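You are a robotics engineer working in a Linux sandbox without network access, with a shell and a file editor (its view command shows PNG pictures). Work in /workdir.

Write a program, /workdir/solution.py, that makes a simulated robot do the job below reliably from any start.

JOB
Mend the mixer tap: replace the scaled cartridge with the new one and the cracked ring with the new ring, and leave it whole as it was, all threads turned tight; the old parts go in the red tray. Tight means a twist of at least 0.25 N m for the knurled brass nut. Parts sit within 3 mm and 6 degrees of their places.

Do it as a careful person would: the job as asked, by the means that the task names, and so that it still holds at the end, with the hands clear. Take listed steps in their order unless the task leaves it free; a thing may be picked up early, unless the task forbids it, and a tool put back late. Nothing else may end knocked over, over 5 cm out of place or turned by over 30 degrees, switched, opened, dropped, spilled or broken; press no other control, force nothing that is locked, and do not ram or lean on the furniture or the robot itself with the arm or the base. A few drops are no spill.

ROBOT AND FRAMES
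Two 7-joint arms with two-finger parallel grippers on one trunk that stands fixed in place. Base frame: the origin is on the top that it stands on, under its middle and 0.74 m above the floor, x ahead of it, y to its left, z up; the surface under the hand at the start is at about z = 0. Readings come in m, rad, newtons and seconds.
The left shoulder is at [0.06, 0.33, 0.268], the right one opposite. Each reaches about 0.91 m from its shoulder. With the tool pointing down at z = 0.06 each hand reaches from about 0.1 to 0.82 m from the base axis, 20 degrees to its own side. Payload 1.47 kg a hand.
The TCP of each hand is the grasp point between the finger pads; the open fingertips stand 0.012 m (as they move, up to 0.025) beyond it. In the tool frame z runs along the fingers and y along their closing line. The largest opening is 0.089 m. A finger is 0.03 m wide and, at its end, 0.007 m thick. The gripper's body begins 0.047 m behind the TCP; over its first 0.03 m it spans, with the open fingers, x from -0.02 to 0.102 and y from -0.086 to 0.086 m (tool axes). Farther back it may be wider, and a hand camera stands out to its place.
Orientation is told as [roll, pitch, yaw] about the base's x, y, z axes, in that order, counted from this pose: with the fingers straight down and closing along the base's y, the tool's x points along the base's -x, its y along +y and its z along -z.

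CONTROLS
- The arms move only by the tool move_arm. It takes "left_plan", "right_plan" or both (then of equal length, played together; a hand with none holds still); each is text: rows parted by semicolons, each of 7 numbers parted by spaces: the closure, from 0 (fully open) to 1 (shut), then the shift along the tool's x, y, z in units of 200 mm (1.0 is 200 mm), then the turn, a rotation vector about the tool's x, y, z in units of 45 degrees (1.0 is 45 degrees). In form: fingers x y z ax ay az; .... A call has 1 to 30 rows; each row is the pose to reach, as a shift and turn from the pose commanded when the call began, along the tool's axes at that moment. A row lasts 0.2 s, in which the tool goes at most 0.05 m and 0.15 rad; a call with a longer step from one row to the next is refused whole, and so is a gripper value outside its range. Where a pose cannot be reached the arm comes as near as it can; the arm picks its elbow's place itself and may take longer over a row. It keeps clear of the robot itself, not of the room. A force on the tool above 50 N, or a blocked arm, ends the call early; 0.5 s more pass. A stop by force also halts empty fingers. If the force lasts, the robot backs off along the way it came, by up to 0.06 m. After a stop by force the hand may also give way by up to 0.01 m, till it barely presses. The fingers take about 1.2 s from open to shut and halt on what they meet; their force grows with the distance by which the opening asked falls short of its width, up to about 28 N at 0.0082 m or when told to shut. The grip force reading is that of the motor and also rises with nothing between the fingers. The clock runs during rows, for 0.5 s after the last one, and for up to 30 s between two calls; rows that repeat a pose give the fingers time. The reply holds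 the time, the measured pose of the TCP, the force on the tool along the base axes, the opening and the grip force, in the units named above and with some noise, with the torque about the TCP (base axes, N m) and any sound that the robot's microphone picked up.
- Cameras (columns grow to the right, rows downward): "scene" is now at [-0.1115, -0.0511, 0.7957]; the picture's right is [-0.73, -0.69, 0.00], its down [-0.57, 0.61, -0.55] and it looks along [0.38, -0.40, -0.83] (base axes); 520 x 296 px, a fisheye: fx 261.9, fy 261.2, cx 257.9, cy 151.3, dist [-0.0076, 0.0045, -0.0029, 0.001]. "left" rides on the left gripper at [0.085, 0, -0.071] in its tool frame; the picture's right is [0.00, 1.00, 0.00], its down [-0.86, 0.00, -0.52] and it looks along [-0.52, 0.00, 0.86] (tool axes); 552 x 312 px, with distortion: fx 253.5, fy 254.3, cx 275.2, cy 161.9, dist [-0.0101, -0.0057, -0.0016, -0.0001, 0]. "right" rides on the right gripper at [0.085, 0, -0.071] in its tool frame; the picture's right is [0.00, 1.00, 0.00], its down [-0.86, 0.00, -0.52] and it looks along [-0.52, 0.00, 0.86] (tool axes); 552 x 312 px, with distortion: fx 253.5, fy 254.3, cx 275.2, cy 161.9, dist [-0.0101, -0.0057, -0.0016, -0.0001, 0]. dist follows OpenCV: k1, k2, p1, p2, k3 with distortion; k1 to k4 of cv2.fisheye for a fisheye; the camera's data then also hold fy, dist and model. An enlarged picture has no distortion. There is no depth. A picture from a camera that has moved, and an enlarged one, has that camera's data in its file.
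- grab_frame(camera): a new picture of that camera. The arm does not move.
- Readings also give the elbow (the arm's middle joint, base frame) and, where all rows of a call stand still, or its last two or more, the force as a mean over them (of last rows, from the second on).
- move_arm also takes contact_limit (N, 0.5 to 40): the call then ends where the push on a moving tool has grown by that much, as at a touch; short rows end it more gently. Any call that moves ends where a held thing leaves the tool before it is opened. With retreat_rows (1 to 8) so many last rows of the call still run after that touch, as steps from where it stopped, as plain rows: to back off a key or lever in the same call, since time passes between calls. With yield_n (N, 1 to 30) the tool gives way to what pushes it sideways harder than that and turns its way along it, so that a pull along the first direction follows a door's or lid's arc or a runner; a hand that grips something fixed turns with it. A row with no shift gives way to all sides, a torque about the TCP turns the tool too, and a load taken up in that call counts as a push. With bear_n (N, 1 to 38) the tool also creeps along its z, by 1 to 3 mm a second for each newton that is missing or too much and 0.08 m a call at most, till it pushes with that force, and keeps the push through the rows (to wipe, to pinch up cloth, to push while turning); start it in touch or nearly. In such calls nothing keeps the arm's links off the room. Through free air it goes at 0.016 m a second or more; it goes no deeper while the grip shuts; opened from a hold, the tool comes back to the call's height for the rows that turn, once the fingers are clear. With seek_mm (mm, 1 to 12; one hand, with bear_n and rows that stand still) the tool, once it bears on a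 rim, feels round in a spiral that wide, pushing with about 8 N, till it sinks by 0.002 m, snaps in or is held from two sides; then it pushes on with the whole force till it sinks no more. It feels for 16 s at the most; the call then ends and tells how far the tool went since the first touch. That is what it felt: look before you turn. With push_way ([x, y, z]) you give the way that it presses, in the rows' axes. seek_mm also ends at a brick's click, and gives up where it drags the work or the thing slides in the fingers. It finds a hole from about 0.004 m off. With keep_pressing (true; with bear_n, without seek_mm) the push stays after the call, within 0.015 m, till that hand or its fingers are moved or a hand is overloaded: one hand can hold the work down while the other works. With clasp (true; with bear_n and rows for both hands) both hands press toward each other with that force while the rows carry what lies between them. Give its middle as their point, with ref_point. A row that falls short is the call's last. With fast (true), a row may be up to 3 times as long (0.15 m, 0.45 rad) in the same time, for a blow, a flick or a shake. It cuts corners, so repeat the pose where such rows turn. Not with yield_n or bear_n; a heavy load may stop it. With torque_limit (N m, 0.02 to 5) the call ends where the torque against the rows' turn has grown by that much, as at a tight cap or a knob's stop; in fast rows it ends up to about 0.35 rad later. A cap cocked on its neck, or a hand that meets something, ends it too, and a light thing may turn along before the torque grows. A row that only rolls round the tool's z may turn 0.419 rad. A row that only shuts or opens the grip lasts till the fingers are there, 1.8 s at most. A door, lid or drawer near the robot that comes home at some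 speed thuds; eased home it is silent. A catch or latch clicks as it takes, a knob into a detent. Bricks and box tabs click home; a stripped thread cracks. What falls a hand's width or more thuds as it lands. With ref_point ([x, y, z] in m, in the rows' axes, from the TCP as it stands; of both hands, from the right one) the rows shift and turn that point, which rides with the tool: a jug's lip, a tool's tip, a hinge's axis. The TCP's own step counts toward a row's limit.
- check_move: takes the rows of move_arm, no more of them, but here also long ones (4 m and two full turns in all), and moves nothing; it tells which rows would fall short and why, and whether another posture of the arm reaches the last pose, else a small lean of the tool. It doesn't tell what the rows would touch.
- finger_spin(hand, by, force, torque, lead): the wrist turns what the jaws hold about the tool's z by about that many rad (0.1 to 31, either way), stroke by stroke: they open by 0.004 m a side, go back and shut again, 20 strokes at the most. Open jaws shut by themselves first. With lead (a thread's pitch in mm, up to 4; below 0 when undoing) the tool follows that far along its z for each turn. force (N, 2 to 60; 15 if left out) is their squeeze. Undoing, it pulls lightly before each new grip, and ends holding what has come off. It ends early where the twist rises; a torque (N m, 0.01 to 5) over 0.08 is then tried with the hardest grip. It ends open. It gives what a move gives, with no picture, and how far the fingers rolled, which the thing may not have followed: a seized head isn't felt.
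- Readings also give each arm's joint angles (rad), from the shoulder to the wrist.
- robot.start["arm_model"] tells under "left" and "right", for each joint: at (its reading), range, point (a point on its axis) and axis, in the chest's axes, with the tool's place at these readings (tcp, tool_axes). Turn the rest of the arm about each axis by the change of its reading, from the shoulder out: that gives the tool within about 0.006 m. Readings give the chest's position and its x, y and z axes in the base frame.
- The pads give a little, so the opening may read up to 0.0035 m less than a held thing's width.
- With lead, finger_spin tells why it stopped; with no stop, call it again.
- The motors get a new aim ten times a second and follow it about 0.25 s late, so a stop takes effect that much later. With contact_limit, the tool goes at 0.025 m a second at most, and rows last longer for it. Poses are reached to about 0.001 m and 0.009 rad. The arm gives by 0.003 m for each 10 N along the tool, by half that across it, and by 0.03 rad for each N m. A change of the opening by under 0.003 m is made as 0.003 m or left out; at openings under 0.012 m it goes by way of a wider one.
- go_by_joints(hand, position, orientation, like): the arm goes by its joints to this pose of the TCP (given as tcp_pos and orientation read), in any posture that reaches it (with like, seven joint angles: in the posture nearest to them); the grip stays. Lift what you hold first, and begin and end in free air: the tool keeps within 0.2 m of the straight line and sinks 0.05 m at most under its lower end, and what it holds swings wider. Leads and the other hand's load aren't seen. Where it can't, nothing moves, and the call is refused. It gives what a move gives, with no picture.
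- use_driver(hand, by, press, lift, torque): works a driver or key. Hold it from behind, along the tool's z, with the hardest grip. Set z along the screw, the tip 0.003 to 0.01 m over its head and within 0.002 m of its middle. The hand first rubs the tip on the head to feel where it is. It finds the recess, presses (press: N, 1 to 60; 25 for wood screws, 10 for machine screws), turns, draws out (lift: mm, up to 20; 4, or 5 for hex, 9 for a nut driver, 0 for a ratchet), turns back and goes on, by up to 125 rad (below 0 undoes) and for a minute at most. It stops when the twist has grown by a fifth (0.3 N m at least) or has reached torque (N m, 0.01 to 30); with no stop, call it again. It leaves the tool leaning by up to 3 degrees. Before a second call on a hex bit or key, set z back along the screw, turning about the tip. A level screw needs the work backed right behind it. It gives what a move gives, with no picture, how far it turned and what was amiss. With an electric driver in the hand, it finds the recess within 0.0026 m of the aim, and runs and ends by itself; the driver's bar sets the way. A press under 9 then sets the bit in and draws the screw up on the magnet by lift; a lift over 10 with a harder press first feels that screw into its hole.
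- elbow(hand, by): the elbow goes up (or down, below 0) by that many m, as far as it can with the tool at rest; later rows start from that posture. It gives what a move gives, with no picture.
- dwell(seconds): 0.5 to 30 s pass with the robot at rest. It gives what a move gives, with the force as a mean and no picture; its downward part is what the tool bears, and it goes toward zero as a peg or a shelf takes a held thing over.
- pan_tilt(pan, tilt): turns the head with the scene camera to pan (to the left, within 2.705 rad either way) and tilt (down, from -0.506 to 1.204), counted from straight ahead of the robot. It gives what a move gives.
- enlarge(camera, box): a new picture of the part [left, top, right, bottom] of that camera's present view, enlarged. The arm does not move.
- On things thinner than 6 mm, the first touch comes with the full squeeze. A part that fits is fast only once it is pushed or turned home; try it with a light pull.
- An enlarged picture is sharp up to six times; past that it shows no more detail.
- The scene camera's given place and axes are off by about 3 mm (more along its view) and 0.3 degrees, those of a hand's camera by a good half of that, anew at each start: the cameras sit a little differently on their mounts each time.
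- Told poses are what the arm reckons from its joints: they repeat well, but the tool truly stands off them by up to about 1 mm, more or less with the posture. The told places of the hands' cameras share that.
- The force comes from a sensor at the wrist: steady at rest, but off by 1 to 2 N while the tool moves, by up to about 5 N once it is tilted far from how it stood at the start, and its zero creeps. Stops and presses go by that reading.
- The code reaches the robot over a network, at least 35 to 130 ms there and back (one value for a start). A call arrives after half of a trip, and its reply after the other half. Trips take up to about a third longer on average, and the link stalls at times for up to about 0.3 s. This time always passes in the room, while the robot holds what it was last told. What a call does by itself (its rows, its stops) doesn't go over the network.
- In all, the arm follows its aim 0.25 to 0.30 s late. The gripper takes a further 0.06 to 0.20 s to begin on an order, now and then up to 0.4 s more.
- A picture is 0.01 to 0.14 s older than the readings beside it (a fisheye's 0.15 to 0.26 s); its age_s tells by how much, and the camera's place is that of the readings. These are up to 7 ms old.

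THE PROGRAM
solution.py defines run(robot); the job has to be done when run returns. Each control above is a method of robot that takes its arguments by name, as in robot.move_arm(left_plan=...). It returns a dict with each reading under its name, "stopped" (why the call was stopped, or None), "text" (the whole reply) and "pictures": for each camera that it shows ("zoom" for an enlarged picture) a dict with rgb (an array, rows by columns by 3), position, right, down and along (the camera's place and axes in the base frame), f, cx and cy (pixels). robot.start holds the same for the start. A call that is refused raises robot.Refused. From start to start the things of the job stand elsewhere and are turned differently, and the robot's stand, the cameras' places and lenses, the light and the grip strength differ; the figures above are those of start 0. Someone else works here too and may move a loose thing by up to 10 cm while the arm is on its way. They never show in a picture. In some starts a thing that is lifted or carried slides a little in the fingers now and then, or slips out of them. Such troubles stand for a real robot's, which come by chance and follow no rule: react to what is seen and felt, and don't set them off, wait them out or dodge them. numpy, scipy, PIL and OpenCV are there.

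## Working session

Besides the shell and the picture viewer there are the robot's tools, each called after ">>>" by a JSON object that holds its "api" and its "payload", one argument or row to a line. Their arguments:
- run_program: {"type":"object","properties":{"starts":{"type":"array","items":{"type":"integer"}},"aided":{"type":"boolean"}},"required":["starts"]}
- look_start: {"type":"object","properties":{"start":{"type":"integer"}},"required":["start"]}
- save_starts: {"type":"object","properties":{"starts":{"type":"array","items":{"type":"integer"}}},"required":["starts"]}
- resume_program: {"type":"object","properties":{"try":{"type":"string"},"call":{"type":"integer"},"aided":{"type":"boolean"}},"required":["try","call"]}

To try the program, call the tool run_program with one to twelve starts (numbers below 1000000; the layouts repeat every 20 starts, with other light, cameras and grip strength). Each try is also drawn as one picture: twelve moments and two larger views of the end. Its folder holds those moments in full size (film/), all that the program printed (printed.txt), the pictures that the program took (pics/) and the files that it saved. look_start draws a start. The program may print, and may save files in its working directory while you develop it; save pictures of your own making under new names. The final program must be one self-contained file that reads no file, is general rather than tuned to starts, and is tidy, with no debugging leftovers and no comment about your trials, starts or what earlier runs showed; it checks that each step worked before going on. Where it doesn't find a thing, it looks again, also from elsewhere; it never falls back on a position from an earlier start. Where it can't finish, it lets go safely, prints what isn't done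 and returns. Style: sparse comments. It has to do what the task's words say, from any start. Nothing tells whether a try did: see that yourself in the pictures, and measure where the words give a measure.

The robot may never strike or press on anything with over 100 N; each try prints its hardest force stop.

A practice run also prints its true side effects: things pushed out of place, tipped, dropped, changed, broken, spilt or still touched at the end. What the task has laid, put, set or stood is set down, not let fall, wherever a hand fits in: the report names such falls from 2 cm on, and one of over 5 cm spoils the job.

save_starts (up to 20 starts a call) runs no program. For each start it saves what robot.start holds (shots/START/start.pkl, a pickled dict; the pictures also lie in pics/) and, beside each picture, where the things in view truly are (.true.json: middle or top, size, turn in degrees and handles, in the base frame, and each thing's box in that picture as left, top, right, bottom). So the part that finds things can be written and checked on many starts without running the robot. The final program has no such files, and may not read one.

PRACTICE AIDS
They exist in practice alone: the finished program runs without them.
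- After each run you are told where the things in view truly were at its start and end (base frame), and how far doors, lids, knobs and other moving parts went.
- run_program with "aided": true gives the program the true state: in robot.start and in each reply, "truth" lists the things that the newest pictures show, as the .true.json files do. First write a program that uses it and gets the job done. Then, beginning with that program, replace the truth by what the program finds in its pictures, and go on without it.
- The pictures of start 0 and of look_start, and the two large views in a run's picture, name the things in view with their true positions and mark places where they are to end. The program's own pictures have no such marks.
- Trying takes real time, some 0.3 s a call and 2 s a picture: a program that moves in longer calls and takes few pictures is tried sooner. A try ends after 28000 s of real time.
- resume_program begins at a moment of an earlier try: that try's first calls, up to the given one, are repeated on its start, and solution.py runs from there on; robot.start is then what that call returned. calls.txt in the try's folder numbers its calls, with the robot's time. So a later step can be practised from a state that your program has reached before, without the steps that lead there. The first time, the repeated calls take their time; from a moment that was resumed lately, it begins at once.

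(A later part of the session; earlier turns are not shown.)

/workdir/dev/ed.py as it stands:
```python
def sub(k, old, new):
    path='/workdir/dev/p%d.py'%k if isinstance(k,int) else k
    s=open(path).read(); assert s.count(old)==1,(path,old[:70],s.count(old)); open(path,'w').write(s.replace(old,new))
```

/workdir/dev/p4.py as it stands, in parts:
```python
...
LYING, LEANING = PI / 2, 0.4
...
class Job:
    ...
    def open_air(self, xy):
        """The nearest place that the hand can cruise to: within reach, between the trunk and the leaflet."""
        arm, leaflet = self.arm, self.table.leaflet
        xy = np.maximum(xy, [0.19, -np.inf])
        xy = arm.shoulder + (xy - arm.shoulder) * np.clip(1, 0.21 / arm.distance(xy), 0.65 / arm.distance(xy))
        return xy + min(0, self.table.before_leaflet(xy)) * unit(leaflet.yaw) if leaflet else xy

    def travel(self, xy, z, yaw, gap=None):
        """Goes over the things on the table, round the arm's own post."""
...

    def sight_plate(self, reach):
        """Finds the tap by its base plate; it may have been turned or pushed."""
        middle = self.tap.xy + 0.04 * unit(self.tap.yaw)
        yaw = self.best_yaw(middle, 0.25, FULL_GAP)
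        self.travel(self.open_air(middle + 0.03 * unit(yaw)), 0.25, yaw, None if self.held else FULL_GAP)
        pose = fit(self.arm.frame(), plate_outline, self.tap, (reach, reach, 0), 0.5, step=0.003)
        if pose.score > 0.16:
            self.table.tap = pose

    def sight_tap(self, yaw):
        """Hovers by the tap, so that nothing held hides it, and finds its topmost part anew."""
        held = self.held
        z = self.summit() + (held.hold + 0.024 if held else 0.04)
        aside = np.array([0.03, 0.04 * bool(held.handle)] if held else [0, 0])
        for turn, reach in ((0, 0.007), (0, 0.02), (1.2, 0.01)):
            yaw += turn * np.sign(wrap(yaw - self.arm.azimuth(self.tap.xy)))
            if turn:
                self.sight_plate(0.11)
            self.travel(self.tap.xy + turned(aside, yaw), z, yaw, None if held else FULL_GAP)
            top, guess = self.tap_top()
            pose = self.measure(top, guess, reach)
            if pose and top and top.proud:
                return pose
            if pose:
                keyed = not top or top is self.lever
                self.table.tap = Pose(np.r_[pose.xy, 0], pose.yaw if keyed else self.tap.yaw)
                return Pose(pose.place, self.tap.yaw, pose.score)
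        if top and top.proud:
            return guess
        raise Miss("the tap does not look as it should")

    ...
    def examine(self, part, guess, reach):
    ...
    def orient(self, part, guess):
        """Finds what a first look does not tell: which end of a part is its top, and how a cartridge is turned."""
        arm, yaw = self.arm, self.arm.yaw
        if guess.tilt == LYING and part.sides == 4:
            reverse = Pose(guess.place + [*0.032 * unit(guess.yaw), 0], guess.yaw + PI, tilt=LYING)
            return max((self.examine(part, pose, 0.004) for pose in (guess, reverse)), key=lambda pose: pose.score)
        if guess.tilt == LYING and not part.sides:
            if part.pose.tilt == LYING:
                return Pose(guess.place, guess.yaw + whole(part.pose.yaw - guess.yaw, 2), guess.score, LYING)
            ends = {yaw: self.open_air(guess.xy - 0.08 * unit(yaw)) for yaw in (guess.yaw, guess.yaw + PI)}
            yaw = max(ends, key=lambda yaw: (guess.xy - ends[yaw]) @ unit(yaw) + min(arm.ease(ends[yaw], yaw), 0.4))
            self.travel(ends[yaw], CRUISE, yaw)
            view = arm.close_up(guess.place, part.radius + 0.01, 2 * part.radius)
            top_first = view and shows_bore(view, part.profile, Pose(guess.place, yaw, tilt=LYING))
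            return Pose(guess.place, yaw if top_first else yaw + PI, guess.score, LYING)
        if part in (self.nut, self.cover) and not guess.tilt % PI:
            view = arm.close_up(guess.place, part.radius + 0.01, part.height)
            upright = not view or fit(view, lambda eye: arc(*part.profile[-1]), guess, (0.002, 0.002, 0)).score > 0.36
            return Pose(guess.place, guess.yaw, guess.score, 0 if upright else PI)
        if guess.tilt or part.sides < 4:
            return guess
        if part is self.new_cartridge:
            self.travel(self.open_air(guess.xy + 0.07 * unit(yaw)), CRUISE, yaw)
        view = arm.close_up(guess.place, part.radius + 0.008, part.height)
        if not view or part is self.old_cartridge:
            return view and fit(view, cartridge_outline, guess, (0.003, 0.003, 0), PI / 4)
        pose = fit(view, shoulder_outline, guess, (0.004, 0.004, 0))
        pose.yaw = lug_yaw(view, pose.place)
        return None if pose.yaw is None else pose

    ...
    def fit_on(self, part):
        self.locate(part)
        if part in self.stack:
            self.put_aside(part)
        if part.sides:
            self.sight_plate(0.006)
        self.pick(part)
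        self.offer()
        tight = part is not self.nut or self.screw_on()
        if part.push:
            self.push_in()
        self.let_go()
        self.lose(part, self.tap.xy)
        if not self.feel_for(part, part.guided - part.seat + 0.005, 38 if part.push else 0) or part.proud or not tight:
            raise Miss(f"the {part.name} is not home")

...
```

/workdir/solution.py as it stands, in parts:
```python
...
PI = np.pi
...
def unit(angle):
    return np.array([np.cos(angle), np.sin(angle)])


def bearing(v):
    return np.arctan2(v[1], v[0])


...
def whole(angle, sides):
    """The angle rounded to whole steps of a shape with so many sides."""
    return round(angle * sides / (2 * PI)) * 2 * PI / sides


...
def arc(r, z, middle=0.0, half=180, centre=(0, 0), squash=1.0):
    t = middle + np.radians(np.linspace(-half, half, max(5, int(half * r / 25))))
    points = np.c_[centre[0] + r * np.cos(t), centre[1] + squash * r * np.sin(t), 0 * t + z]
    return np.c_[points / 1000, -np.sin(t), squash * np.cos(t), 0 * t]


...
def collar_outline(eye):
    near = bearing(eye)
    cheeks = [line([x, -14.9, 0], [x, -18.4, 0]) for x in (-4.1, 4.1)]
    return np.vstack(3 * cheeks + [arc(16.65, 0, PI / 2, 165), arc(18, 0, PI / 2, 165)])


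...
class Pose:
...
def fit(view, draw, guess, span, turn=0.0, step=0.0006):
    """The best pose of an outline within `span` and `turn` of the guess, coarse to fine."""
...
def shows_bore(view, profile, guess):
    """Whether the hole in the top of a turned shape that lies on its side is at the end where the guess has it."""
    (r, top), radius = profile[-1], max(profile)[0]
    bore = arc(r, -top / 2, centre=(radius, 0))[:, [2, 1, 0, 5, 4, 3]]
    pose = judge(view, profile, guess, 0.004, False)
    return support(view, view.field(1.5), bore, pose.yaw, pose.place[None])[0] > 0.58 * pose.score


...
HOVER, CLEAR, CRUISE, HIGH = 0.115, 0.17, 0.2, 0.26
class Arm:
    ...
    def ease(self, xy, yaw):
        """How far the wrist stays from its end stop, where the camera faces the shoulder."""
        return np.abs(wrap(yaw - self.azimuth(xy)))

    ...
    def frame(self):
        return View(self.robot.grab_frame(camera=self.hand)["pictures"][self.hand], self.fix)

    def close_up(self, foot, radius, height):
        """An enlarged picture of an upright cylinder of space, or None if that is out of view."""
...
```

```bash
cd /workdir; cat dev/p1.py
```

```text
"""Mends the mixer tap: strips it, swaps the cartridge and the ring, and builds it up again."""
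from contextlib import suppress
from dataclasses import dataclass
from itertools import combinations, product
from typing import Callable

import cv2
import numpy as np
from scipy import ndimage as ndi
from scipy.optimize import least_squares
from scipy.spatial.transform import Rotation

PI = np.pi
DOWN = np.diag([-1.0, 1.0, -1.0])
FULL_GAP = 0.0889
DOTS = 0.024


class Trouble(Exception):
    """The job cannot go on."""


class Miss(Trouble):
    """A step did not work, and may be tried again."""


class Slipped(Miss):
    """The held part has left the fingers."""


# ---------------------------------------------------------------- geometry

def unit(angle):
    return np.array([np.cos(angle), np.sin(angle)])


def bearing(v):
    return np.arctan2(v[1], v[0])


def wrap(angle):
    return (angle + PI) % (2 * PI) - PI


def about_z(angle):
    return Rotation.from_euler("z", angle).as_matrix()


def turned(xy, angle):
    return about_z(angle)[:2, :2] @ xy


def whole(angle, sides):
    """The angle rounded to whole steps of a shape with so many sides."""
    return round(angle * sides / (2 * PI)) * 2 * PI / sides


def pointing_down(yaw, pitch=0.0):
    return Rotation.from_euler("yz", [pitch, yaw]).as_matrix() @ DOWN


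def yaw_of(R):
    return np.arctan2(-R[0, 1], R[1, 1])


def grid(*axes):
    return np.stack(np.meshgrid(*axes, indexing="ij"), -1)


def steps(half, step):
    n = np.ceil(half / step - 1e-9)
    return np.arange(-n, n + 1) * step


# ---------------------------------------------------------------- pictures

class View:
    """A picture of a hand camera; `fix` corrects the camera's shift and turn on its mount."""

    def __init__(self, picture, fix=np.zeros(6)):
        self.picture = picture
        axes = np.array([picture["right"], picture["down"], picture["along"]], float).T
        self.place = np.array(picture["position"], float) + axes @ fix[:3]
        self.axes = axes @ Rotation.from_rotvec(fix[3:]).as_matrix()
        self.f = np.array([picture["f"], picture.get("fy", picture["f"])])
        self.middle = np.array([picture["cx"], picture["cy"]])
        self.dist = np.array(picture.get("dist", np.zeros(5)), float)
        self._edges = None

    def distort(self, q):
        k1, k2, p1, p2, k3 = self.dist
        if not self.dist.any():
            return q
        x, y = q[..., 0], q[..., 1]
        r = np.minimum(x * x + y * y, 2.5)
        gain = 1 + r * (k1 + r * (k2 + r * k3))
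        return np.stack([x * gain + 2 * p1 * x * y + p2 * (r + 2 * x * x),
                         y * gain + 2 * p2 * x * y + p1 * (r + 2 * y * y)], -1)

    def pixel(self, points):
        q = (np.asarray(points) - self.place) @ self.axes
        return self.distort(q[..., :2] / np.maximum(q[..., 2:], 1e-3)) * self.f + self.middle

    def point(self, pixel, z):
        """Where the pixel's ray meets the level z."""
        seen = (np.asarray(pixel, float) - self.middle) / self.f
        q = seen.copy()
        for _ in range(4):
            q += seen - self.distort(q)
        ray = self.axes @ [*q, 1]
        return (self.place + ray * (z - self.place[2]) / ray[2])[:2]

    def sample(self, image, points):
        uv = self.pixel(points).astype(np.float32)
        inside = ((uv > 0) & (uv < np.array(image.shape[1::-1]) - 1)).all(-1)
        return cv2.remap(image, uv[..., 0], uv[..., 1], cv2.INTER_LINEAR), inside

    def level(self, image, xy, z):
        return self.sample(image, np.dstack([xy, np.full(xy.shape[:2], z)]))

    def log_rgb(self, blur):
        return cv2.GaussianBlur(np.log(self.picture["rgb"].astype(np.float32) + 20), (0, 0), blur)

    def fingers(self):
        """The pixels that the open fingers may cover."""
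        rows, columns = self.picture["rgb"].shape[:2]
        q = (grid(np.arange(rows), np.arange(columns))[..., ::-1] - self.middle) / self.f
        x, y = np.abs(q[..., 0]), q[..., 1]
        return (y > 0.14) & (x > 0.33) & (x < 0.42 + y)

    def field(self, blur):
        """Edges, spread by the blur, as vectors of twice the gradient's angle, about 1 long where clear."""
        if self._edges is None:
            image = self.log_rgb(1.1)
            gx, gy = cv2.Sobel(image, -1, 1, 0), cv2.Sobel(image, -1, 0, 1)
            xx, yy, xy = (gx * gx).sum(2), (gy * gy).sum(2), (gx * gy).sum(2)
            power = xx + yy
            ridge = (power / (cv2.dilate(power, np.ones((3, 3))) + 1e-9)) ** 1.5
            weight = ridge / (power + 6 * np.median(power) + 1e-4)
            self._edges = np.dstack([xx - yy, 2 * xy]) * weight[..., None]
        return 1.25 * blur * cv2.GaussianBlur(self._edges, (0, 0), blur)


# Outlines are rows of a point (m) and a tangent, drawn in mm from the middle of a part's foot
# for a camera at `eye` in the part's frame.

def arc(r, z, middle=0.0, half=180, centre=(0, 0), squash=1.0):
    t = middle + np.radians(np.linspace(-half, half, max(5, int(half * r / 25))))
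    points = np.c_[centre[0] + r * np.cos(t), centre[1] + squash * r * np.sin(t), 0 * t + z]
    return np.c_[points / 1000, -np.sin(t), squash * np.cos(t), 0 * t]


def line(a, b):
    way = np.subtract(b, a)
    points = np.linspace(a, b, max(4, int(np.linalg.norm(way) / 0.8)))
    return np.c_[points / 1000, np.tile(way / np.linalg.norm(way), (len(points), 1))]


def flanks(r, z0, z1, eye):
    spread = np.arccos(min(1.0, r / np.hypot(*eye[:2])))
    feet = [r * unit(bearing(eye) + side * spread) for side in (-1, 1)]
    return np.vstack([line([*foot, z0], [*foot, z1]) for foot in feet])


def block(x0, x1, y0, y1, z0, z1, eye):
    corners = np.array([[x0, y0], [x1, y0], [x1, y1], [x0, y1]])
    lines = []
    for a, b in zip(corners, np.roll(corners, -1, 0)):
        lines.append(line([*a, z1], [*b, z1]))
        outward = unit(bearing(b - a) - PI / 2)
        if outward @ unit(bearing(eye[:2] - a)) > 0.25:
            lines += [line([*a, z0], [*b, z0]), line([*a, z0], [*a, z1]), line([*b, z0], [*b, z1])]
    return np.vstack(lines)


def lever_outline(eye):
    dots = [arc(5.65, 24, centre=(0, y), squash=0.485) for y in (-3.25, 3.25)]
    return np.vstack(2 * dots + [arc(19, 0, bearing(eye), 60), flanks(19, 2, 18, eye)])


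def cover_outline(eye):
    return np.vstack([arc(9, 36), arc(9, 36), arc(27, 0, bearing(eye), 55), flanks(27, 2, 22, eye)])


def nut_outline(eye):
    near = bearing(eye)
    return np.vstack([arc(11, 26), arc(11, 26), arc(22.75, 25.6, near + PI, 110),
                      arc(23, 0.5, near, 55)])


def ring_outline(eye):
    near = bearing(eye)
    return np.vstack([arc(17, 8), arc(11.45, 8), arc(10.5, 7.05), arc(17, 0, near, 55)])


def neck_outline(eye):
    near = bearing(eye)
    return np.vstack([arc(9, 44, near, 70), arc(10, 43, near, 130), arc(10, 34, near, 80),
                      arc(14.4, 34, near, 130)])


def barrel_outline(eye):
    return np.vstack([neck_outline(eye), flanks(15, 3, 32, eye), arc(15, 1.5, bearing(eye), 60)])


def shoulder_outline(eye):
    return np.vstack([arc(15, 33), arc(10, 43)])


def keys_outline(eye):
    lug = block(-3, 3, -18.3, -15, 23, 28.7, eye)
    return np.vstack([block(-4.5, 4.5, -4.5, 4.5, 44, 65.8, eye), lug, lug])


def stem_outline(eye):
    return np.vstack([neck_outline(eye), keys_outline(eye)])


def cartridge_outline(eye):
    return np.vstack([barrel_outline(eye), keys_outline(eye)])


def collar_outline(eye):
    near = bearing(eye)
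    cheeks = [line([x, -14.9, 0], [x, -18.4, 0]) for x in (-4.1, 4.1)]
    return np.vstack(3 * cheeks + [arc(16.65, 0, PI / 2, 165), arc(18, 0, PI / 2, 165)])


def plate_outline(eye):
    return block(-45, 125, -60, 60, 0, 16, eye)


def lathe(profile, eye):
    """Edges and flanks of a turned shape, given as (r, z) from its foot round to its top."""
    (r, z), (dr, dz) = profile[:-1].T, np.diff(profile, axis=0).T
    seen = np.arccos(np.clip((r * dz + dr * (eye[2] - z)) / (dz * np.hypot(*eye[:2]) + 1e-9), -1, 1))
    halves = np.degrees(np.maximum(np.r_[0, seen], np.r_[seen, PI]))
    rows = [arc(*corner, bearing(eye), half) for corner, half in zip(profile, halves) if corner[0] and half]
    for a, b, half in zip(profile, profile[1:], seen):
        ways = [unit(bearing(eye) + side * half) for side in (-1, 1) if 0 < half < PI]
        rows += [line([*a[0] * way, a[1]], [*b[0] * way, b[1]]) for way in ways]
    return np.vstack(rows)


def resting(profile, tilt, handle=False):
    """The outline of a turned shape whose top has tipped toward -x, from the floor under its middle."""
    profile, R = np.array(profile, float), Rotation.from_euler("y", -tilt).as_matrix()
    r, half = profile.max(0) * [1, 0.5]
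    shift = [0, 0, r * abs(np.sin(tilt)) + half * abs(np.cos(tilt))] - half * R[:, 2]
    swung = about_z(PI / 2 * abs(np.sin(tilt)) + 0.16 * np.sin(tilt))
    bar = [line(swung @ [18, y, z], swung @ [89, y, z + 5]) for y in (-7, 7) for z in (14, 21.5) if handle]

    def outline(eye):
        rows = np.vstack([lathe(profile, (eye - shift) @ R), *bar])
        return np.c_[rows[:, :3] @ R.T + shift / 1000, rows[:, 3:] @ R.T]
    return outline


def support(view, field, outline, yaw, places):
    """How well edges bear out the outline at each of the places, from 0 to about 0.7."""
    R = about_z(yaw)
    points, middle = outline[:, :3] @ R.T, places.mean(0)
    way = view.pixel(points + middle + 1e-4 * outline[:, 3:] @ R.T) - view.pixel(points + middle)
    along = unit(2 * bearing(way.T)).T
    scores = []
    for some in np.array_split(places, 1 + len(places) // 2000):
        found, inside = view.sample(field, some[:, None] + points)
        scores.append(-((found * along).sum(-1) * inside).mean(1))
    return np.concatenate(scores)


@dataclass(eq=False)
class Pose:
    place: np.ndarray
    yaw: float = 0.0
    score: float = 0.0
    tilt: float = 0.0

    @property
    def xy(self):
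        return self.place[:2]


def fit(view, draw, guess, span, turn=0.0, step=0.0006):
    """The best pose of an outline within `span` and `turn` of the guess, coarse to fine."""
    place, yaw, span = np.array(guess.place, float), guess.yaw, np.array(span, float)
    pixels = view.f[0] / np.linalg.norm(place - view.place)
    lever = max(0.012, 0.6 * np.abs(draw(1000 * (view.place - place))[:, :2]).max())
    while True:
        field = view.field(max(0.7, 0.5 * step * pixels))
        places = place + grid(*[steps(half, step) for half in span]).reshape(-1, 3)
        yaws, every = yaw + steps(turn, step / lever), max(1, int(step / 0.0008))
        scores = np.array([support(view, field, draw(1000 * (view.place - place) @ about_z(y))[::every], y, places)
                           for y in yaws])
        i, j = np.unravel_index(scores.argmax(), scores.shape)
        place, yaw = places[j], yaws[i]
        if step < 1e-4:
            return Pose(place, yaw, scores[i, j], guess.tilt)
        span, turn = np.minimum(span, 2.2 * step), min(turn, 1.5 * step / lever)
        step /= 2.6
```

```bash
cd /workdir; cat dev/p2.py dev/p3.py
```

```text
def peaks(scores, places, count, apart):
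    """The numbers of the best places that lie at least `apart` from each other."""
    scores, places, found = scores.ravel().copy(), places.reshape(scores.size, -1), []
    for _ in range(count):
        k = scores.argmax()
        found.append(k)
        scores[np.linalg.norm(places - places[k], axis=1) < apart] = -np.inf
    return found


def all_round(view, field, outline, yaw, places):
    """The support of the weaker two of an outline's four sides: a single straight edge gets none."""
    points, way = outline[:, :3], outline[:, 3:]
    sight = (places.mean(0) - view.place) @ about_z(yaw)
    normal = np.cross(way, sight)
    normal *= np.sign((normal * (points - points.mean(0))).sum(1))[:, None]
    side = np.round(bearing(normal.T) / (PI / 2)) % 4
    scores = [support(view, field, outline[side == k], yaw, places) for k in np.unique(side)]
    return np.sort(scores, 0)[:2].mean(0)


def scan(view, profile, tilt, places):
    """The likeliest poses of a turned shape among the places, in a whole picture."""
    field = view.field(0.9)
    draw, yaws = resting(profile, tilt), np.linspace(0, 2 * PI, 1 + int(31 * abs(np.sin(tilt))), endpoint=False)
    tiles = np.unique(places[:, :2] // 0.08, axis=0, return_inverse=True)[1].ravel()
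    scores = np.zeros((len(yaws), len(places)))
    for tile in (tiles == k for k in range(tiles.max() + 1)):
        eye = 1000 * (view.place - places[tile].mean(0))
        scores[:, tile] = [all_round(view, field, draw(eye @ about_z(yaw))[::3], yaw, places[tile]) for yaw in yaws]
    return [Pose(places[k], yaws[scores[:, k].argmax()], scores[:, k].max(), tilt)
            for k in peaks(scores.max(0), places, 3, 0.025)]


def judge(view, profile, guess, reach, handle):
    """A guess of scan, refined and scored in a close-up."""
    turn = PI if handle else 0.25 * bool(guess.tilt % PI)
    pose = fit(view, resting(profile, guess.tilt, handle), guess, (reach, reach, 0), turn, step=0.0015)
    outline = resting(profile, pose.tilt)(1000 * (view.place - pose.place) @ about_z(pose.yaw))
    pose.score = all_round(view, view.field(1.2), outline, pose.yaw, pose.place[None])[0]
    return pose


def shows_bore(view, profile, guess):
    """Whether the hole in the top of a turned shape that lies on its side is at the end where the guess has it."""
    (r, top), radius = profile[-1], max(profile)[0]
    bore = arc(r, -top / 2, centre=(radius, 0))[:, [2, 1, 0, 5, 4, 3]]
    pose = judge(view, profile, guess, 0.004, False)
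    return support(view, view.field(1.5), bore, pose.yaw, pose.place[None])[0] > 0.58 * pose.score


def tints(view, blur):
    """Log colour of a whole picture with the table's cast taken out."""
    image = view.log_rgb(blur)
    image -= image.mean(2, keepdims=True)
    return image - np.median(image[:len(image) * 6 // 10].reshape(-1, 3), 0)


def dot_hints(view, z, count):
    """Places at the level z where a red spot lies beside a blue one."""
    r, g, b = np.moveaxis(tints(view, 0.7), 2, 0)
    red, blue = [c - ndi.median_filter(c, 15)
                 for c in (r - (g + b) / 2, b - (r + g) / 2)]
    near = np.ones((7, 7), np.uint8)
    score = cv2.GaussianBlur(np.minimum(cv2.dilate(red, near), cv2.dilate(blue, near)), (0, 0), 1.5)
    pixels = grid(*map(np.arange, score.shape))[..., ::-1].reshape(-1, 2)
    return [view.point(pixels[k], z) for k in peaks(score, pixels, count, 15) if score.flat[k] > 0.1]


def find_dots(view, guess, reach):
    """The lever's pose from the red and the blue dot on its top, or None."""
    cell, z = 0.0002, guess.place[2] + DOTS
    xy = guess.xy + grid(steps(reach, cell), steps(reach, cell))
    image, inside = view.level(view.picture["rgb"].astype(np.float32), xy, z)
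    if inside.mean() < 0.1:
        return None
    image = cv2.GaussianBlur(image, (0, 0), 1)
    image /= np.median(image[inside] / (image[inside].mean(1, keepdims=True) + 1), 0) + 1e-3
    r, g, b = np.moveaxis(image, 2, 0)
    spots = []
    for strength in (r - np.maximum(g, b), b - np.maximum(r, g)):
        strength = strength * inside
        nearby = ndi.maximum_filter(ndi.uniform_filter(strength, 11), 31)
        labels, count = ndi.label(ndi.binary_fill_holes(strength > np.maximum(0.45 * nearby, 12)))
        areas = np.bincount(labels.ravel()) * cell ** 2
        depths = ndi.mean(strength / (image.max(2) + 1), labels, range(count + 1))
        spots.append([xy[labels == k] for k in np.argsort(-depths) if 32e-6 < areas[k] < 62e-6 and depths[k] > 0.1])
    for red, blue in product(*spots):
        across = red.mean(0) - blue.mean(0)
        spread, axes = np.linalg.eigh(np.cov(red.T) + np.cov(blue.T))
        along = axes[:, 1] @ unit(bearing(across) - PI / 2)
        if 0.0054 < np.linalg.norm(across) < 0.0076 and abs(along) > 0.97 and spread[1] > 2.5 * spread[0]:
            middle = (red.mean(0) + blue.mean(0)) / 2
            return Pose(np.r_[middle, guess.place[2]], bearing(axes[:, 1] * along), 1.0)
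    return None


def lug_yaw(view, foot):
    """The new cartridge's yaw from the blue that stands out beyond its barrel, or None."""
    yaws = np.radians(np.arange(0, 360, 2))
    ways, eye = unit(yaws - PI / 2).T, view.place - foot
    shares = (eye[2] - np.linspace(0, 0.034, 9)) / (eye[2] - 0.027)
    rays = eye[:2] + np.multiply.outer(shares, 0.0173 * ways - eye[:2])
    beyond = np.linalg.norm(rays, axis=-1).min(0) > 0.016
    image = view.log_rgb(1.5)
    blue = view.level(image[..., 2] - image[..., 0], foot[:2] + 0.0173 * ways[None], foot[2] + 0.027)[0][0]
    lug = beyond & (blue > np.median(blue[beyond]) + 0.25)
    middle = unit(yaws[lug]).sum(1)
    return bearing(middle) if 6 <= lug.sum() <= 20 and np.linalg.norm(middle) > 0.9 * lug.sum() else None


# ---------------------------------------------------------------- the table

CELL = 0.004
CELLS = grid(np.arange(-0.1, 0.72, CELL), np.arange(-0.96, 0.72, CELL))
TRAY = np.array([0.08, 0.06])
TRAY_FLOOR = 0.004
PLATE = 0.016


def local(pose, xy):
    return (xy - pose.xy) @ about_z(pose.yaw)[:2, :2]


def outside(pose, xy, half, shift=(0, 0)):
    """How far points lie outside a rectangle that rides on the pose; below 0 within it."""
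    return (np.abs(local(pose, xy) - shift) - half).max(-1)


def from_above(views, feature, z):
    """Each cell's least value among the views that show it; NaN where none does."""
    least = np.full(CELLS.shape[:2], np.nan, np.float32)
    for view in views:
        image = feature(view).astype(np.float32)
        fingers = ndi.binary_dilation(view.fingers(), iterations=6)
        image[fingers] = np.nan
        values, inside = view.level(image, CELLS, z)
        least = np.fmin(least, np.where(inside, values, np.nan))
    return least


def redness(view):
    r, g, b = np.moveaxis(tints(view, 1), 2, 0)
    return np.clip((r - np.maximum(g, b) - 0.15) / 0.2, 0, 1)


def warmth(view):
    r, g, b = np.moveaxis(tints(view, 1.5), 2, 0)
    return np.clip(((r + g) / 2 - b) / 0.1, -0.6, 1.3) * (np.abs(r - g) < 0.15)


def busyness(view):
    image = view.log_rgb(1)
    slope = np.sqrt((cv2.Sobel(image, -1, 1, 0) ** 2 + cv2.Sobel(image, -1, 0, 1) ** 2).mean(2)) / 8
    sharp = (slope > max(0.022, 3.5 * np.median(slope))).astype(np.uint8)
    return cv2.morphologyEx(sharp, cv2.MORPH_CLOSE, cv2.getStructuringElement(cv2.MORPH_ELLIPSE, (13, 13)))


def best_contrast(values, inner, outer, yaws, allowed=True):
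    """The pose at which the seen values under `inner` exceed those under `outer` the most."""
    seen = np.isfinite(values).astype(np.float32)
    values = np.nan_to_num(values)
    offsets = grid(steps(0.25, CELL), steps(0.25, CELL))
    best = Pose(np.zeros(3), 0.0, -np.inf)
    for yaw in yaws:
        means, enough = [], allowed
        for region in (inner, outer):
            kernel = region(local(Pose(np.zeros(3), yaw), offsets)).astype(np.float32)
            kernel /= kernel.sum()
            total, share = [cv2.filter2D(a, -1, kernel, borderType=cv2.BORDER_CONSTANT)
                            for a in (values, seen)]
            means.append(total / (0.9 * share + 0.1))
            enough = enough & (share > 0.45)
        scores = np.where(enough, means[0] - means[1], -np.inf)
        k = np.unravel_index(scores.argmax(), scores.shape)
        if scores[k] > best.score:
            best = Pose(np.r_[CELLS[k], 0], yaw, scores[k])
    return best


def find_tray(values, least):
    def band(a, b):
        return lambda q: np.abs((np.abs(q) - TRAY).max(-1) - (a + b) / 2) < (b - a) / 2
    tray = best_contrast(values, band(-0.022, 0), band(0, 0.016), np.radians(np.arange(0, 180, 4)))
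    return tray if tray.score > least else None


def find_leaflet(values):
    """The middle of the leaflet's front edge, with yaw pointing to its back."""
    def strip(a, b):
        return lambda q: (q[..., 0] > a) & (q[..., 0] < b) & (np.abs(q[..., 1]) < 0.21)

    def around(q):
        beside = (np.abs(q[..., 0] - 0.01) < 0.03) & (np.abs(np.abs(q[..., 1]) - 0.235) < 0.025)
        return strip(-0.025, 0)(q) | beside

    edge = best_contrast(values, strip(0, 0.08), around, np.radians(np.arange(-30, 31, 2)),
                         CELLS[..., 0] < 0.64)
    return edge if edge.score > 0.6 else None


class Table:
    """What stands on the table, as far as the hand has to keep clear of it."""

    def __init__(self, views, tap):
        self.tap = tap
        red, warm = from_above(views, redness, 0.02), from_above(views, warmth, 0.006)
        busy = from_above(views, busyness, 0)
        self.red_tray, self.parts_tray = find_tray(red, 0.6), find_tray(warm, 0.35)
        self.taken = np.isnan(busy) | (busy > 0.5)
        printed = np.where(ndi.binary_dilation(red > 0.3, iterations=5), 0 * busy, warm + busy)
        if self.parts_tray:
            printed[outside(self.parts_tray, CELLS, TRAY) < 0.01] = 0
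        self.leaflet = find_leaflet(printed)

    def trays(self):
        return [(tray, rim) for tray, rim in ((self.red_tray, 0.025), (self.parts_tray, 0.011)) if tray]

    def rim(self, xy):
        """The height of the tray's rim round a place; 0 outside the trays."""
        return np.max([rim * (outside(tray, xy, TRAY) < 0) for tray, rim in self.trays()], 0)

    def floor(self, xy):
        return PLATE * (outside(self.tap, xy, (0.085, 0.06), (0.04, 0)) < 0) + TRAY_FLOOR * (self.rim(xy) > 0)

    def before_leaflet(self, xy):
        return -local(self.leaflet, xy)[..., 0] if self.leaflet else 1 + 0 * xy[..., 0]

    def under_leaflet(self, xy, margin=0.0):
        return outside(self.leaflet, xy, (0.11, 0.23), (0.1, 0)) < margin if self.leaflet else xy[..., 0] > 1

    def heights(self, parts, column):
        height = self.floor(CELLS)

        def raise_to(cells, z):
            np.maximum(height, np.where(cells, z, 0), out=height)

        for post, r in (((0.06, 0.33), 0.08), ((0.06, -0.33), 0.08), ((-0.05, 0), 0.1)):
            raise_to(np.linalg.norm(CELLS - post, axis=-1) < r, 0.5)
        for tray, rim in self.trays():
            raise_to(np.abs(outside(tray, CELLS, TRAY) + 0.002) < 0.005, rim)
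        raise_to(self.under_leaflet(CELLS), np.minimum(0.27, 0.02 - 2 * self.before_leaflet(CELLS)))
        raise_to(outside(self.tap, CELLS, (0.09, 0.014), (0.085, 0)) < 0, 0.085)
        raise_to(np.linalg.norm(CELLS - self.tap.xy, axis=-1) < 0.029, column)
        for part in parts:
            for a, r in part.footprint:
                middle = part.pose.xy + a * unit(part.pose.yaw)
                raise_to(np.linalg.norm(CELLS - middle, axis=-1) < r, part.pose.place[2] + part.height)
        return height


def hand_discs(z, gap, pitch=0.0):
    """The hand from above as discs: ahead, to the left, radius, and how low they reach."""
    discs = [(0, 0, 0.05, 0.1), (0, 0, 0.07, 0.2), (0, 0, 0.08, 0.3)] if pitch else [(0, 0, 0.075, 0.1)]
    discs += [(-0.07, 0, 0.04, 0.04)]
    for side in (-1, 1):
        discs += [(a, side * (gap / 2 + 0.005), 0.007, -0.022) for a in (-0.01, 0, 0.01)]
        discs += [(0, side * (gap / 2 + 0.014), 0.018, 0), (0, side * 0.05, 0.04, 0.03)]
    c, s = np.cos(pitch), np.sin(pitch)
    return [(c * ahead + s * back, left, r, z + c * back - s * ahead - r * abs(s)) for ahead, left, r, back in discs]


def room(height, discs, xy, yaws):
    """The least distance between the discs and anything as high as they, by yaw and place."""
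    least = np.full((len(yaws), len(xy)), 0.06)
    for z in {disc[3] for disc in discs}:
        free = ndi.distance_transform_edt(height < max(z - 0.002, 0.006)) * CELL
        for ahead, left, r, _ in (disc for disc in discs if disc[3] == z):
            for k, yaw in enumerate(yaws):
                cell = (xy + ahead * unit(yaw) + left * unit(yaw + PI / 2) - CELLS[0, 0]) / CELL
                least[k] = np.minimum(least[k], ndi.map_coordinates(free, cell.T, order=1, mode="nearest") - r)
    return least


# ---------------------------------------------------------------- the arms

HOVER, CLEAR, CRUISE, HIGH = 0.115, 0.17, 0.2, 0.26


class Arm:
    def __init__(self, robot, hand):
        self.robot, self.hand = robot, hand
        self.side = 1 if hand == "left" else -1
        self.shoulder = np.array([0.06, 0.33 * self.side])
        self.closure = self.load = 0.0
        self.fix, self.calibrated = np.zeros(6), False
        self.take_over(robot.start)
        self.lens = robot.start["pictures"][hand]
        camera = View(self.lens)
        self.mount = self.R.T @ (camera.place - self.place), self.R.T @ camera.axes

    def take_over(self, reply):
        self.reply = reply
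        self.place, self.R = self.tcp, self.axes

    def reading(self, name):
        return np.array(self.reply[f"{self.hand}_{name}"], float)

    @property
    def tcp(self):
        return self.reading("tcp_pos")

    @property
    def axes(self):
        return Rotation.from_euler("xyz", self.reading("orientation")).as_matrix() @ DOWN

    @property
    def yaw(self):
        return yaw_of(self.R)

    @property
    def gap(self):
        return float(self.reading("finger_gap"))

    @property
    def push(self):
        return self.reading("contact_force")[2]

    @property
    def twist(self):
        return self.reading("moment")[2]

    def distance(self, xy):
        return np.linalg.norm(xy - self.shoulder, axis=-1)

    def azimuth(self, place):
        return bearing((np.asarray(place)[..., :2] - self.shoulder).T)

    def ease(self, xy, yaw):
        """How far the wrist stays from its end stop, where the camera faces the shoulder."""
        return np.abs(wrap(yaw - self.azimuth(xy)))

    def winding(self, place, yaw):
        """How far the wrist has to turn for the pose, without passing its end stop."""
        wound = PI + self.side * self.reading("joint angles")[6]
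        wound += wrap(self.yaw - self.azimuth(self.place) - wound)
        return (yaw - self.azimuth(place)) % (2 * PI) - wound

    def go(self, *places, yaw=None, pitch=0.0, gap=None, step=0.045, rest=1, **options):
        """Moves in straight lines through the places; returns whether the move was stopped."""
        corners = np.array([self.place, *places], float)
        marks = np.cumsum(np.r_[0, np.linalg.norm(np.diff(corners, axis=0), axis=1) + 1e-6])
        share = np.linspace(0, 1, 300)
        path = np.array([np.interp(share * marks[-1], marks, axis) for axis in corners.T]).T
        turn, lean = 0 * share, np.zeros(3)
        if yaw is not None:
            turn = share * self.winding(path[-1], yaw) + np.unwrap(self.azimuth(path)) - self.azimuth(path[0])
            rest_of_turn = self.R.T @ about_z(-turn[-1]) @ pointing_down(yaw, pitch)
            lean = Rotation.from_matrix(rest_of_turn).as_rotvec()
        if gap is not None:
            self.closure = float(np.clip(1 - gap / FULL_GAP, 0, 1))
        step = min(step, 0.025) if self.load else step
        angle = np.abs(np.diff(turn)) + np.linalg.norm(lean) * share[1]
        rows = np.cumsum(np.r_[0, np.maximum(marks[-1] * share[1] / step, angle / 0.135) + 1e-9])
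        ends = np.r_[np.linspace(0, rows[-1], int(np.ceil(rows[-1])) + 1)[1:], np.full(rest, rows[-1])]
        poses = [(np.array([np.interp(end, rows, axis) for axis in path.T]),
                  about_z(np.interp(end, rows, turn)) @ self.R
                  @ Rotation.from_rotvec(np.interp(end, rows, share) * lean).as_matrix()) for end in ends]
        size = 30 if np.abs(turn).max() < 2.4 else 20
        return any(self.play(poses[k:k + size], options) for k in range(0, len(poses), size))

    def play(self, poses, options):
        rows = [[self.closure, *(self.R.T @ (place - self.place) / 0.2),
                 *(Rotation.from_matrix(self.R.T @ R).as_rotvec() / (PI / 4))] for place, R in poses]
        plan = ";".join(" ".join(f"{value:.5f}" for value in row) for row in rows)
        self.reply = self.robot.move_arm(**{self.hand + "_plan": plan}, **options)
        self.place, self.R = poses[-1]
        short = "out of reach" in self.reply["text"]
        if short or self.reply["stopped"] or "bear_n" in options or "yield_n" in options:
            self.take_over(self.reply)
        elif np.linalg.norm(self.reading("contact_force")) < 2:
            slack = Rotation.from_matrix(self.R.T @ self.axes).as_rotvec()
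            self.place = self.place + 0.4 * (self.tcp - self.place)
            self.R = self.R @ Rotation.from_rotvec(0.4 * slack).as_matrix()
        stopped = self.reply["stopped"] or ""
        parted = "left the tool" in stopped
        if self.load and (parted or self.gap < self.load - 0.005):
            raise Slipped("it slipped out of the fingers")
        if short:
            raise Miss(f"the {self.hand} hand cannot reach {np.round(poses[-1][0], 2)}")
        if stopped and not options and not parted:
            raise Miss(f"the {self.hand} hand was stopped on its way")
        return bool(stopped)

    def go_to_height(self, z, **options):
        return self.go([*self.place[:2], z], **options)

    def rise(self, by):
        z = self.tcp[2] + by
        if self.go_to_height(z, rest=0):
            self.go_to_height(z, rest=0)

    def back_off(self, by):
        """Draws the hand back along its fingers and up, and points it down."""
        away = self.place + self.R @ [0, 0, -by]
        self.go(away, [*away[:2], HIGH], step=0.02, rest=0)
        self.go(self.place, yaw=self.yaw)

    def straighten(self):
        """Raises an elbow that has drifted aside, and turns back a wrist that has flipped over."""
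        roll, bend = self.reading("joint angles")[4:6]
        if bend > 0 and abs(roll) > 0.5:
            self.take_over(self.robot.elbow(hand=self.hand, by=0.3))
        elif bend < 0 and not self.load:
            place = [0.32, 0.3 * self.side, 0.38]
            with suppress(Miss):
                self.go(place)
            self.take_over(self.robot.go_by_joints(hand=self.hand, position=place, orientation=[0, 0, PI],
                                                   like=[0, -0.7, 0, 2.2, 0, 1.6, 0]))

    def aim(self, place, yaw):
        """Goes to the pose and takes out what the arm falls short of it."""
        self.go(place, yaw=yaw)
        if np.linalg.norm((self.tcp - place)[:2]) > 0.0006:
            self.go(place, yaw=yaw)

    def touch_down(self, z, force=4):
        return self.go_to_height(z, step=0.004, contact_limit=force)

    def set_gap(self, gap):
        self.load = 0.0
        self.go(gap=gap, rest=0)

    def spin(self, **options):
        self.load = 0.0
        self.take_over(self.robot.finger_spin(hand=self.hand, **options))
        self.closure = 1 - self.gap / FULL_GAP
        return self.reply["stopped"] or ""

    def frame(self):
        return View(self.robot.grab_frame(camera=self.hand)["pictures"][self.hand], self.fix)

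    def close_up(self, foot, radius, height):
        """An enlarged picture of an upright cylinder of space, or None if that is out of view."""
        right, down, along = (self.axes @ self.mount[1]).T
        whole = View(dict(self.lens, position=self.tcp + self.axes @ self.mount[0],
                          right=right, down=down, along=along), self.fix)
        rim = radius * unit(np.arange(12) * PI / 6).T
        pixels = whole.pixel([foot + [*xy, z] for xy in rim for z in (0, height)])
        size = self.lens["rgb"].shape[1::-1]
        low, high = np.clip(pixels.min(0), 0, size), np.clip(pixels.max(0), 0, size)
        if (high - low).min() < 8:
            return None
        half = np.maximum((high - low) / 2, 46)
        middle = np.clip((low + high) / 2, half, size - half)
        box = [int(v) for v in (*(middle - half), *(middle + half))]
        return View(self.robot.enlarge(camera=self.hand, box=box)["pictures"]["zoom"], self.fix)
```

```bash
cd /workdir; cp dev/p4.py dev/p4_v7.py; cat > /tmp/e.py <<'EOF'
import sys; sys.path.insert(0,'dev')
from ed import sub
sub(4, '''    def sight_plate(self, reach):
        """Finds the tap by its base plate; it may have been turned or pushed."""''', '''    def sight_plate(self, lost=False):
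        """Finds the tap by its base plate; it may have been turned, or pushed away."""''')
sub(4, '''        pose = fit(self.arm.frame(), plate_outline, self.tap, (reach, reach, 0), 0.5, step=0.003)
        if pose.score > 0.16:''', '''        view = self.arm.frame()
        pose = fit(view, plate_outline, self.tap, (0.006, 0.006, 0), 0.5, step=0.003)
        far = lost and fit(view, plate_outline, self.tap, (0.11, 0.11, 0), 0.5, step=0.003)
        if far and far.score > 1.5 * pose.score:
            pose = far
        if pose.score > 0.16:''')
s=open('dev/p4.py').read()
s=s.replace('self.sight_plate(0.11)','self.sight_plate(lost=True)').replace('self.sight_plate(0.006)','self.sight_plate()')
open('dev/p4.py','w').write(s)
sub(4, '''        arm, yaw = self.arm, self.arm.yaw
        if guess.tilt == LYING and part.sides == 4:
            reverse = Pose(guess.place + [*0.032 * unit(guess.yaw), 0], guess.yaw + PI, tilt=LYING)
            return max((self.examine(part, pose, 0.004) for pose in (guess, reverse)), key=lambda pose: pose.score)
        if guess.tilt == LYING and not part.sides:
            if part.pose.tilt == LYING:
                return Pose(guess.place, guess.yaw + whole(part.pose.yaw - guess.yaw, 2), guess.score, LYING)
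            ends = {yaw: self.open_air(guess.xy - 0.08 * unit(yaw)) for yaw in (guess.yaw, guess.yaw + PI)}
            yaw = max(ends, key=lambda yaw: (guess.xy - ends[yaw]) @ unit(yaw) + min(arm.ease(ends[yaw], yaw), 0.4))
            self.travel(ends[yaw], CRUISE, yaw)
            view = arm.close_up(guess.place, part.radius + 0.01, 2 * part.radius)
            top_first = view and shows_bore(view, part.profile, Pose(guess.place, yaw, tilt=LYING))
            return Pose(guess.place, yaw if top_first else yaw + PI, guess.score, LYING)
        if part in (self.nut, self.cover) and not guess.tilt % PI:
            view = arm.close_up(guess.place, part.radius + 0.01, part.height)
            upright = not view or fit(view, lambda eye: arc(*part.profile[-1]), guess, (0.002, 0.002, 0)).score > 0.36
            return Pose(guess.place, guess.yaw, guess.score, 0 if upright else PI)
        if guess.tilt or part.sides < 4:
            return guess
        if part is self.new_cartridge:
''', '''        if part.sides == 4 and guess.tilt:
            reverse = Pose(guess.place + [*0.032 * unit(guess.yaw), 0], guess.yaw + PI, tilt=LYING)
            return max((self.examine(part, pose, 0.004) for pose in (guess, reverse)), key=lambda pose: pose.score)
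        if part.sides == 4:
            return self.find_turn(part, guess)
        if part in (self.nut, self.cover) and guess.tilt == LYING:
            return Pose(guess.place, self.find_foot(part, guess), guess.score, LYING)
        if part in (self.nut, self.cover) and not guess.tilt % PI:
            view = self.arm.close_up(guess.place, part.radius + 0.01, part.height)
            upright = not view or fit(view, lambda eye: arc(*part.profile[-1]), guess, (0.002, 0.002, 0)).score > 0.36
            return Pose(guess.place, guess.yaw, guess.score, 0 if upright else PI)
        return guess

    def find_foot(self, part, guess):
        """The way that the foot of a lying nut or cover points: as it was laid, or by a look at one end."""
        arm = self.arm
        if part.pose.tilt == LYING:
            return guess.yaw + whole(part.pose.yaw - guess.yaw, 2)
        ends = {yaw: self.open_air(guess.xy - 0.08 * unit(yaw)) for yaw in (guess.yaw, guess.yaw + PI)}
        yaw = max(ends, key=lambda yaw: (guess.xy - ends[yaw]) @ unit(yaw) + min(arm.ease(ends[yaw], yaw), 0.4))
        self.travel(ends[yaw], CRUISE, yaw)
        view = arm.close_up(guess.place, part.radius + 0.01, 2 * part.radius)
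        return yaw if view and shows_bore(view, part.profile, Pose(guess.place, yaw, tilt=LYING)) else yaw + PI

    def find_turn(self, part, guess):
        """A standing cartridge's pose, turned by its square stem or, if it is to go in, by its lug; or None."""
        arm, yaw = self.arm, self.arm.yaw
        if part is self.new_cartridge:
''')
EOF
python3 /tmp/e.py; dev/fin; python3 - <<'EOF'
import ast,re,collections
src=open('/workdir/solution.py').read()
t=ast.parse(src)
names=collections.Counter(re.findall(r'[A-Za-z_]\w*',src))
for n in ast.walk(t):
    if isinstance(n,(ast.FunctionDef,ast.ClassDef)) and names[n.name]<2: print('unused def',n.name)
for n in t.body:
    if isinstance(n,ast.Assign):
        for x in ast.walk(n.targets[0]):
            if isinstance(x,ast.Name) and names[x.id]<2: print('unused const',x.id)
for n in ast.walk(t):
    if isinstance(n,ast.FunctionDef):
        st={x.id for x in ast.walk(n) if isinstance(x,ast.Name) and isinstance(x.ctx,ast.Store)}|{a.arg for a in n.args.args}
        ld={x.id for x in ast.walk(n) if isinstance(x,ast.Name) and isinstance(x.ctx,ast.Load)}
        u=st-ld-{'_','self'}
        if u: print(n.name,u)
print(max(len(l) for l in src.splitlines()))
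EOF
```

```text
1600 solution.py
unused def run
shoulder_outline {'eye'}
collar_outline {'near'}
120
```

```bash
cd /workdir; python3 - <<'EOF'
import sys; sys.path.insert(0,'dev')
from ed import sub
sub(1, '''def collar_outline(eye):
    near = bearing(eye)
''','''def collar_outline(eye):
''')
EOF
dev/fin; cp solution.py dev/final_a.py
```

```text
1599 solution.py
```

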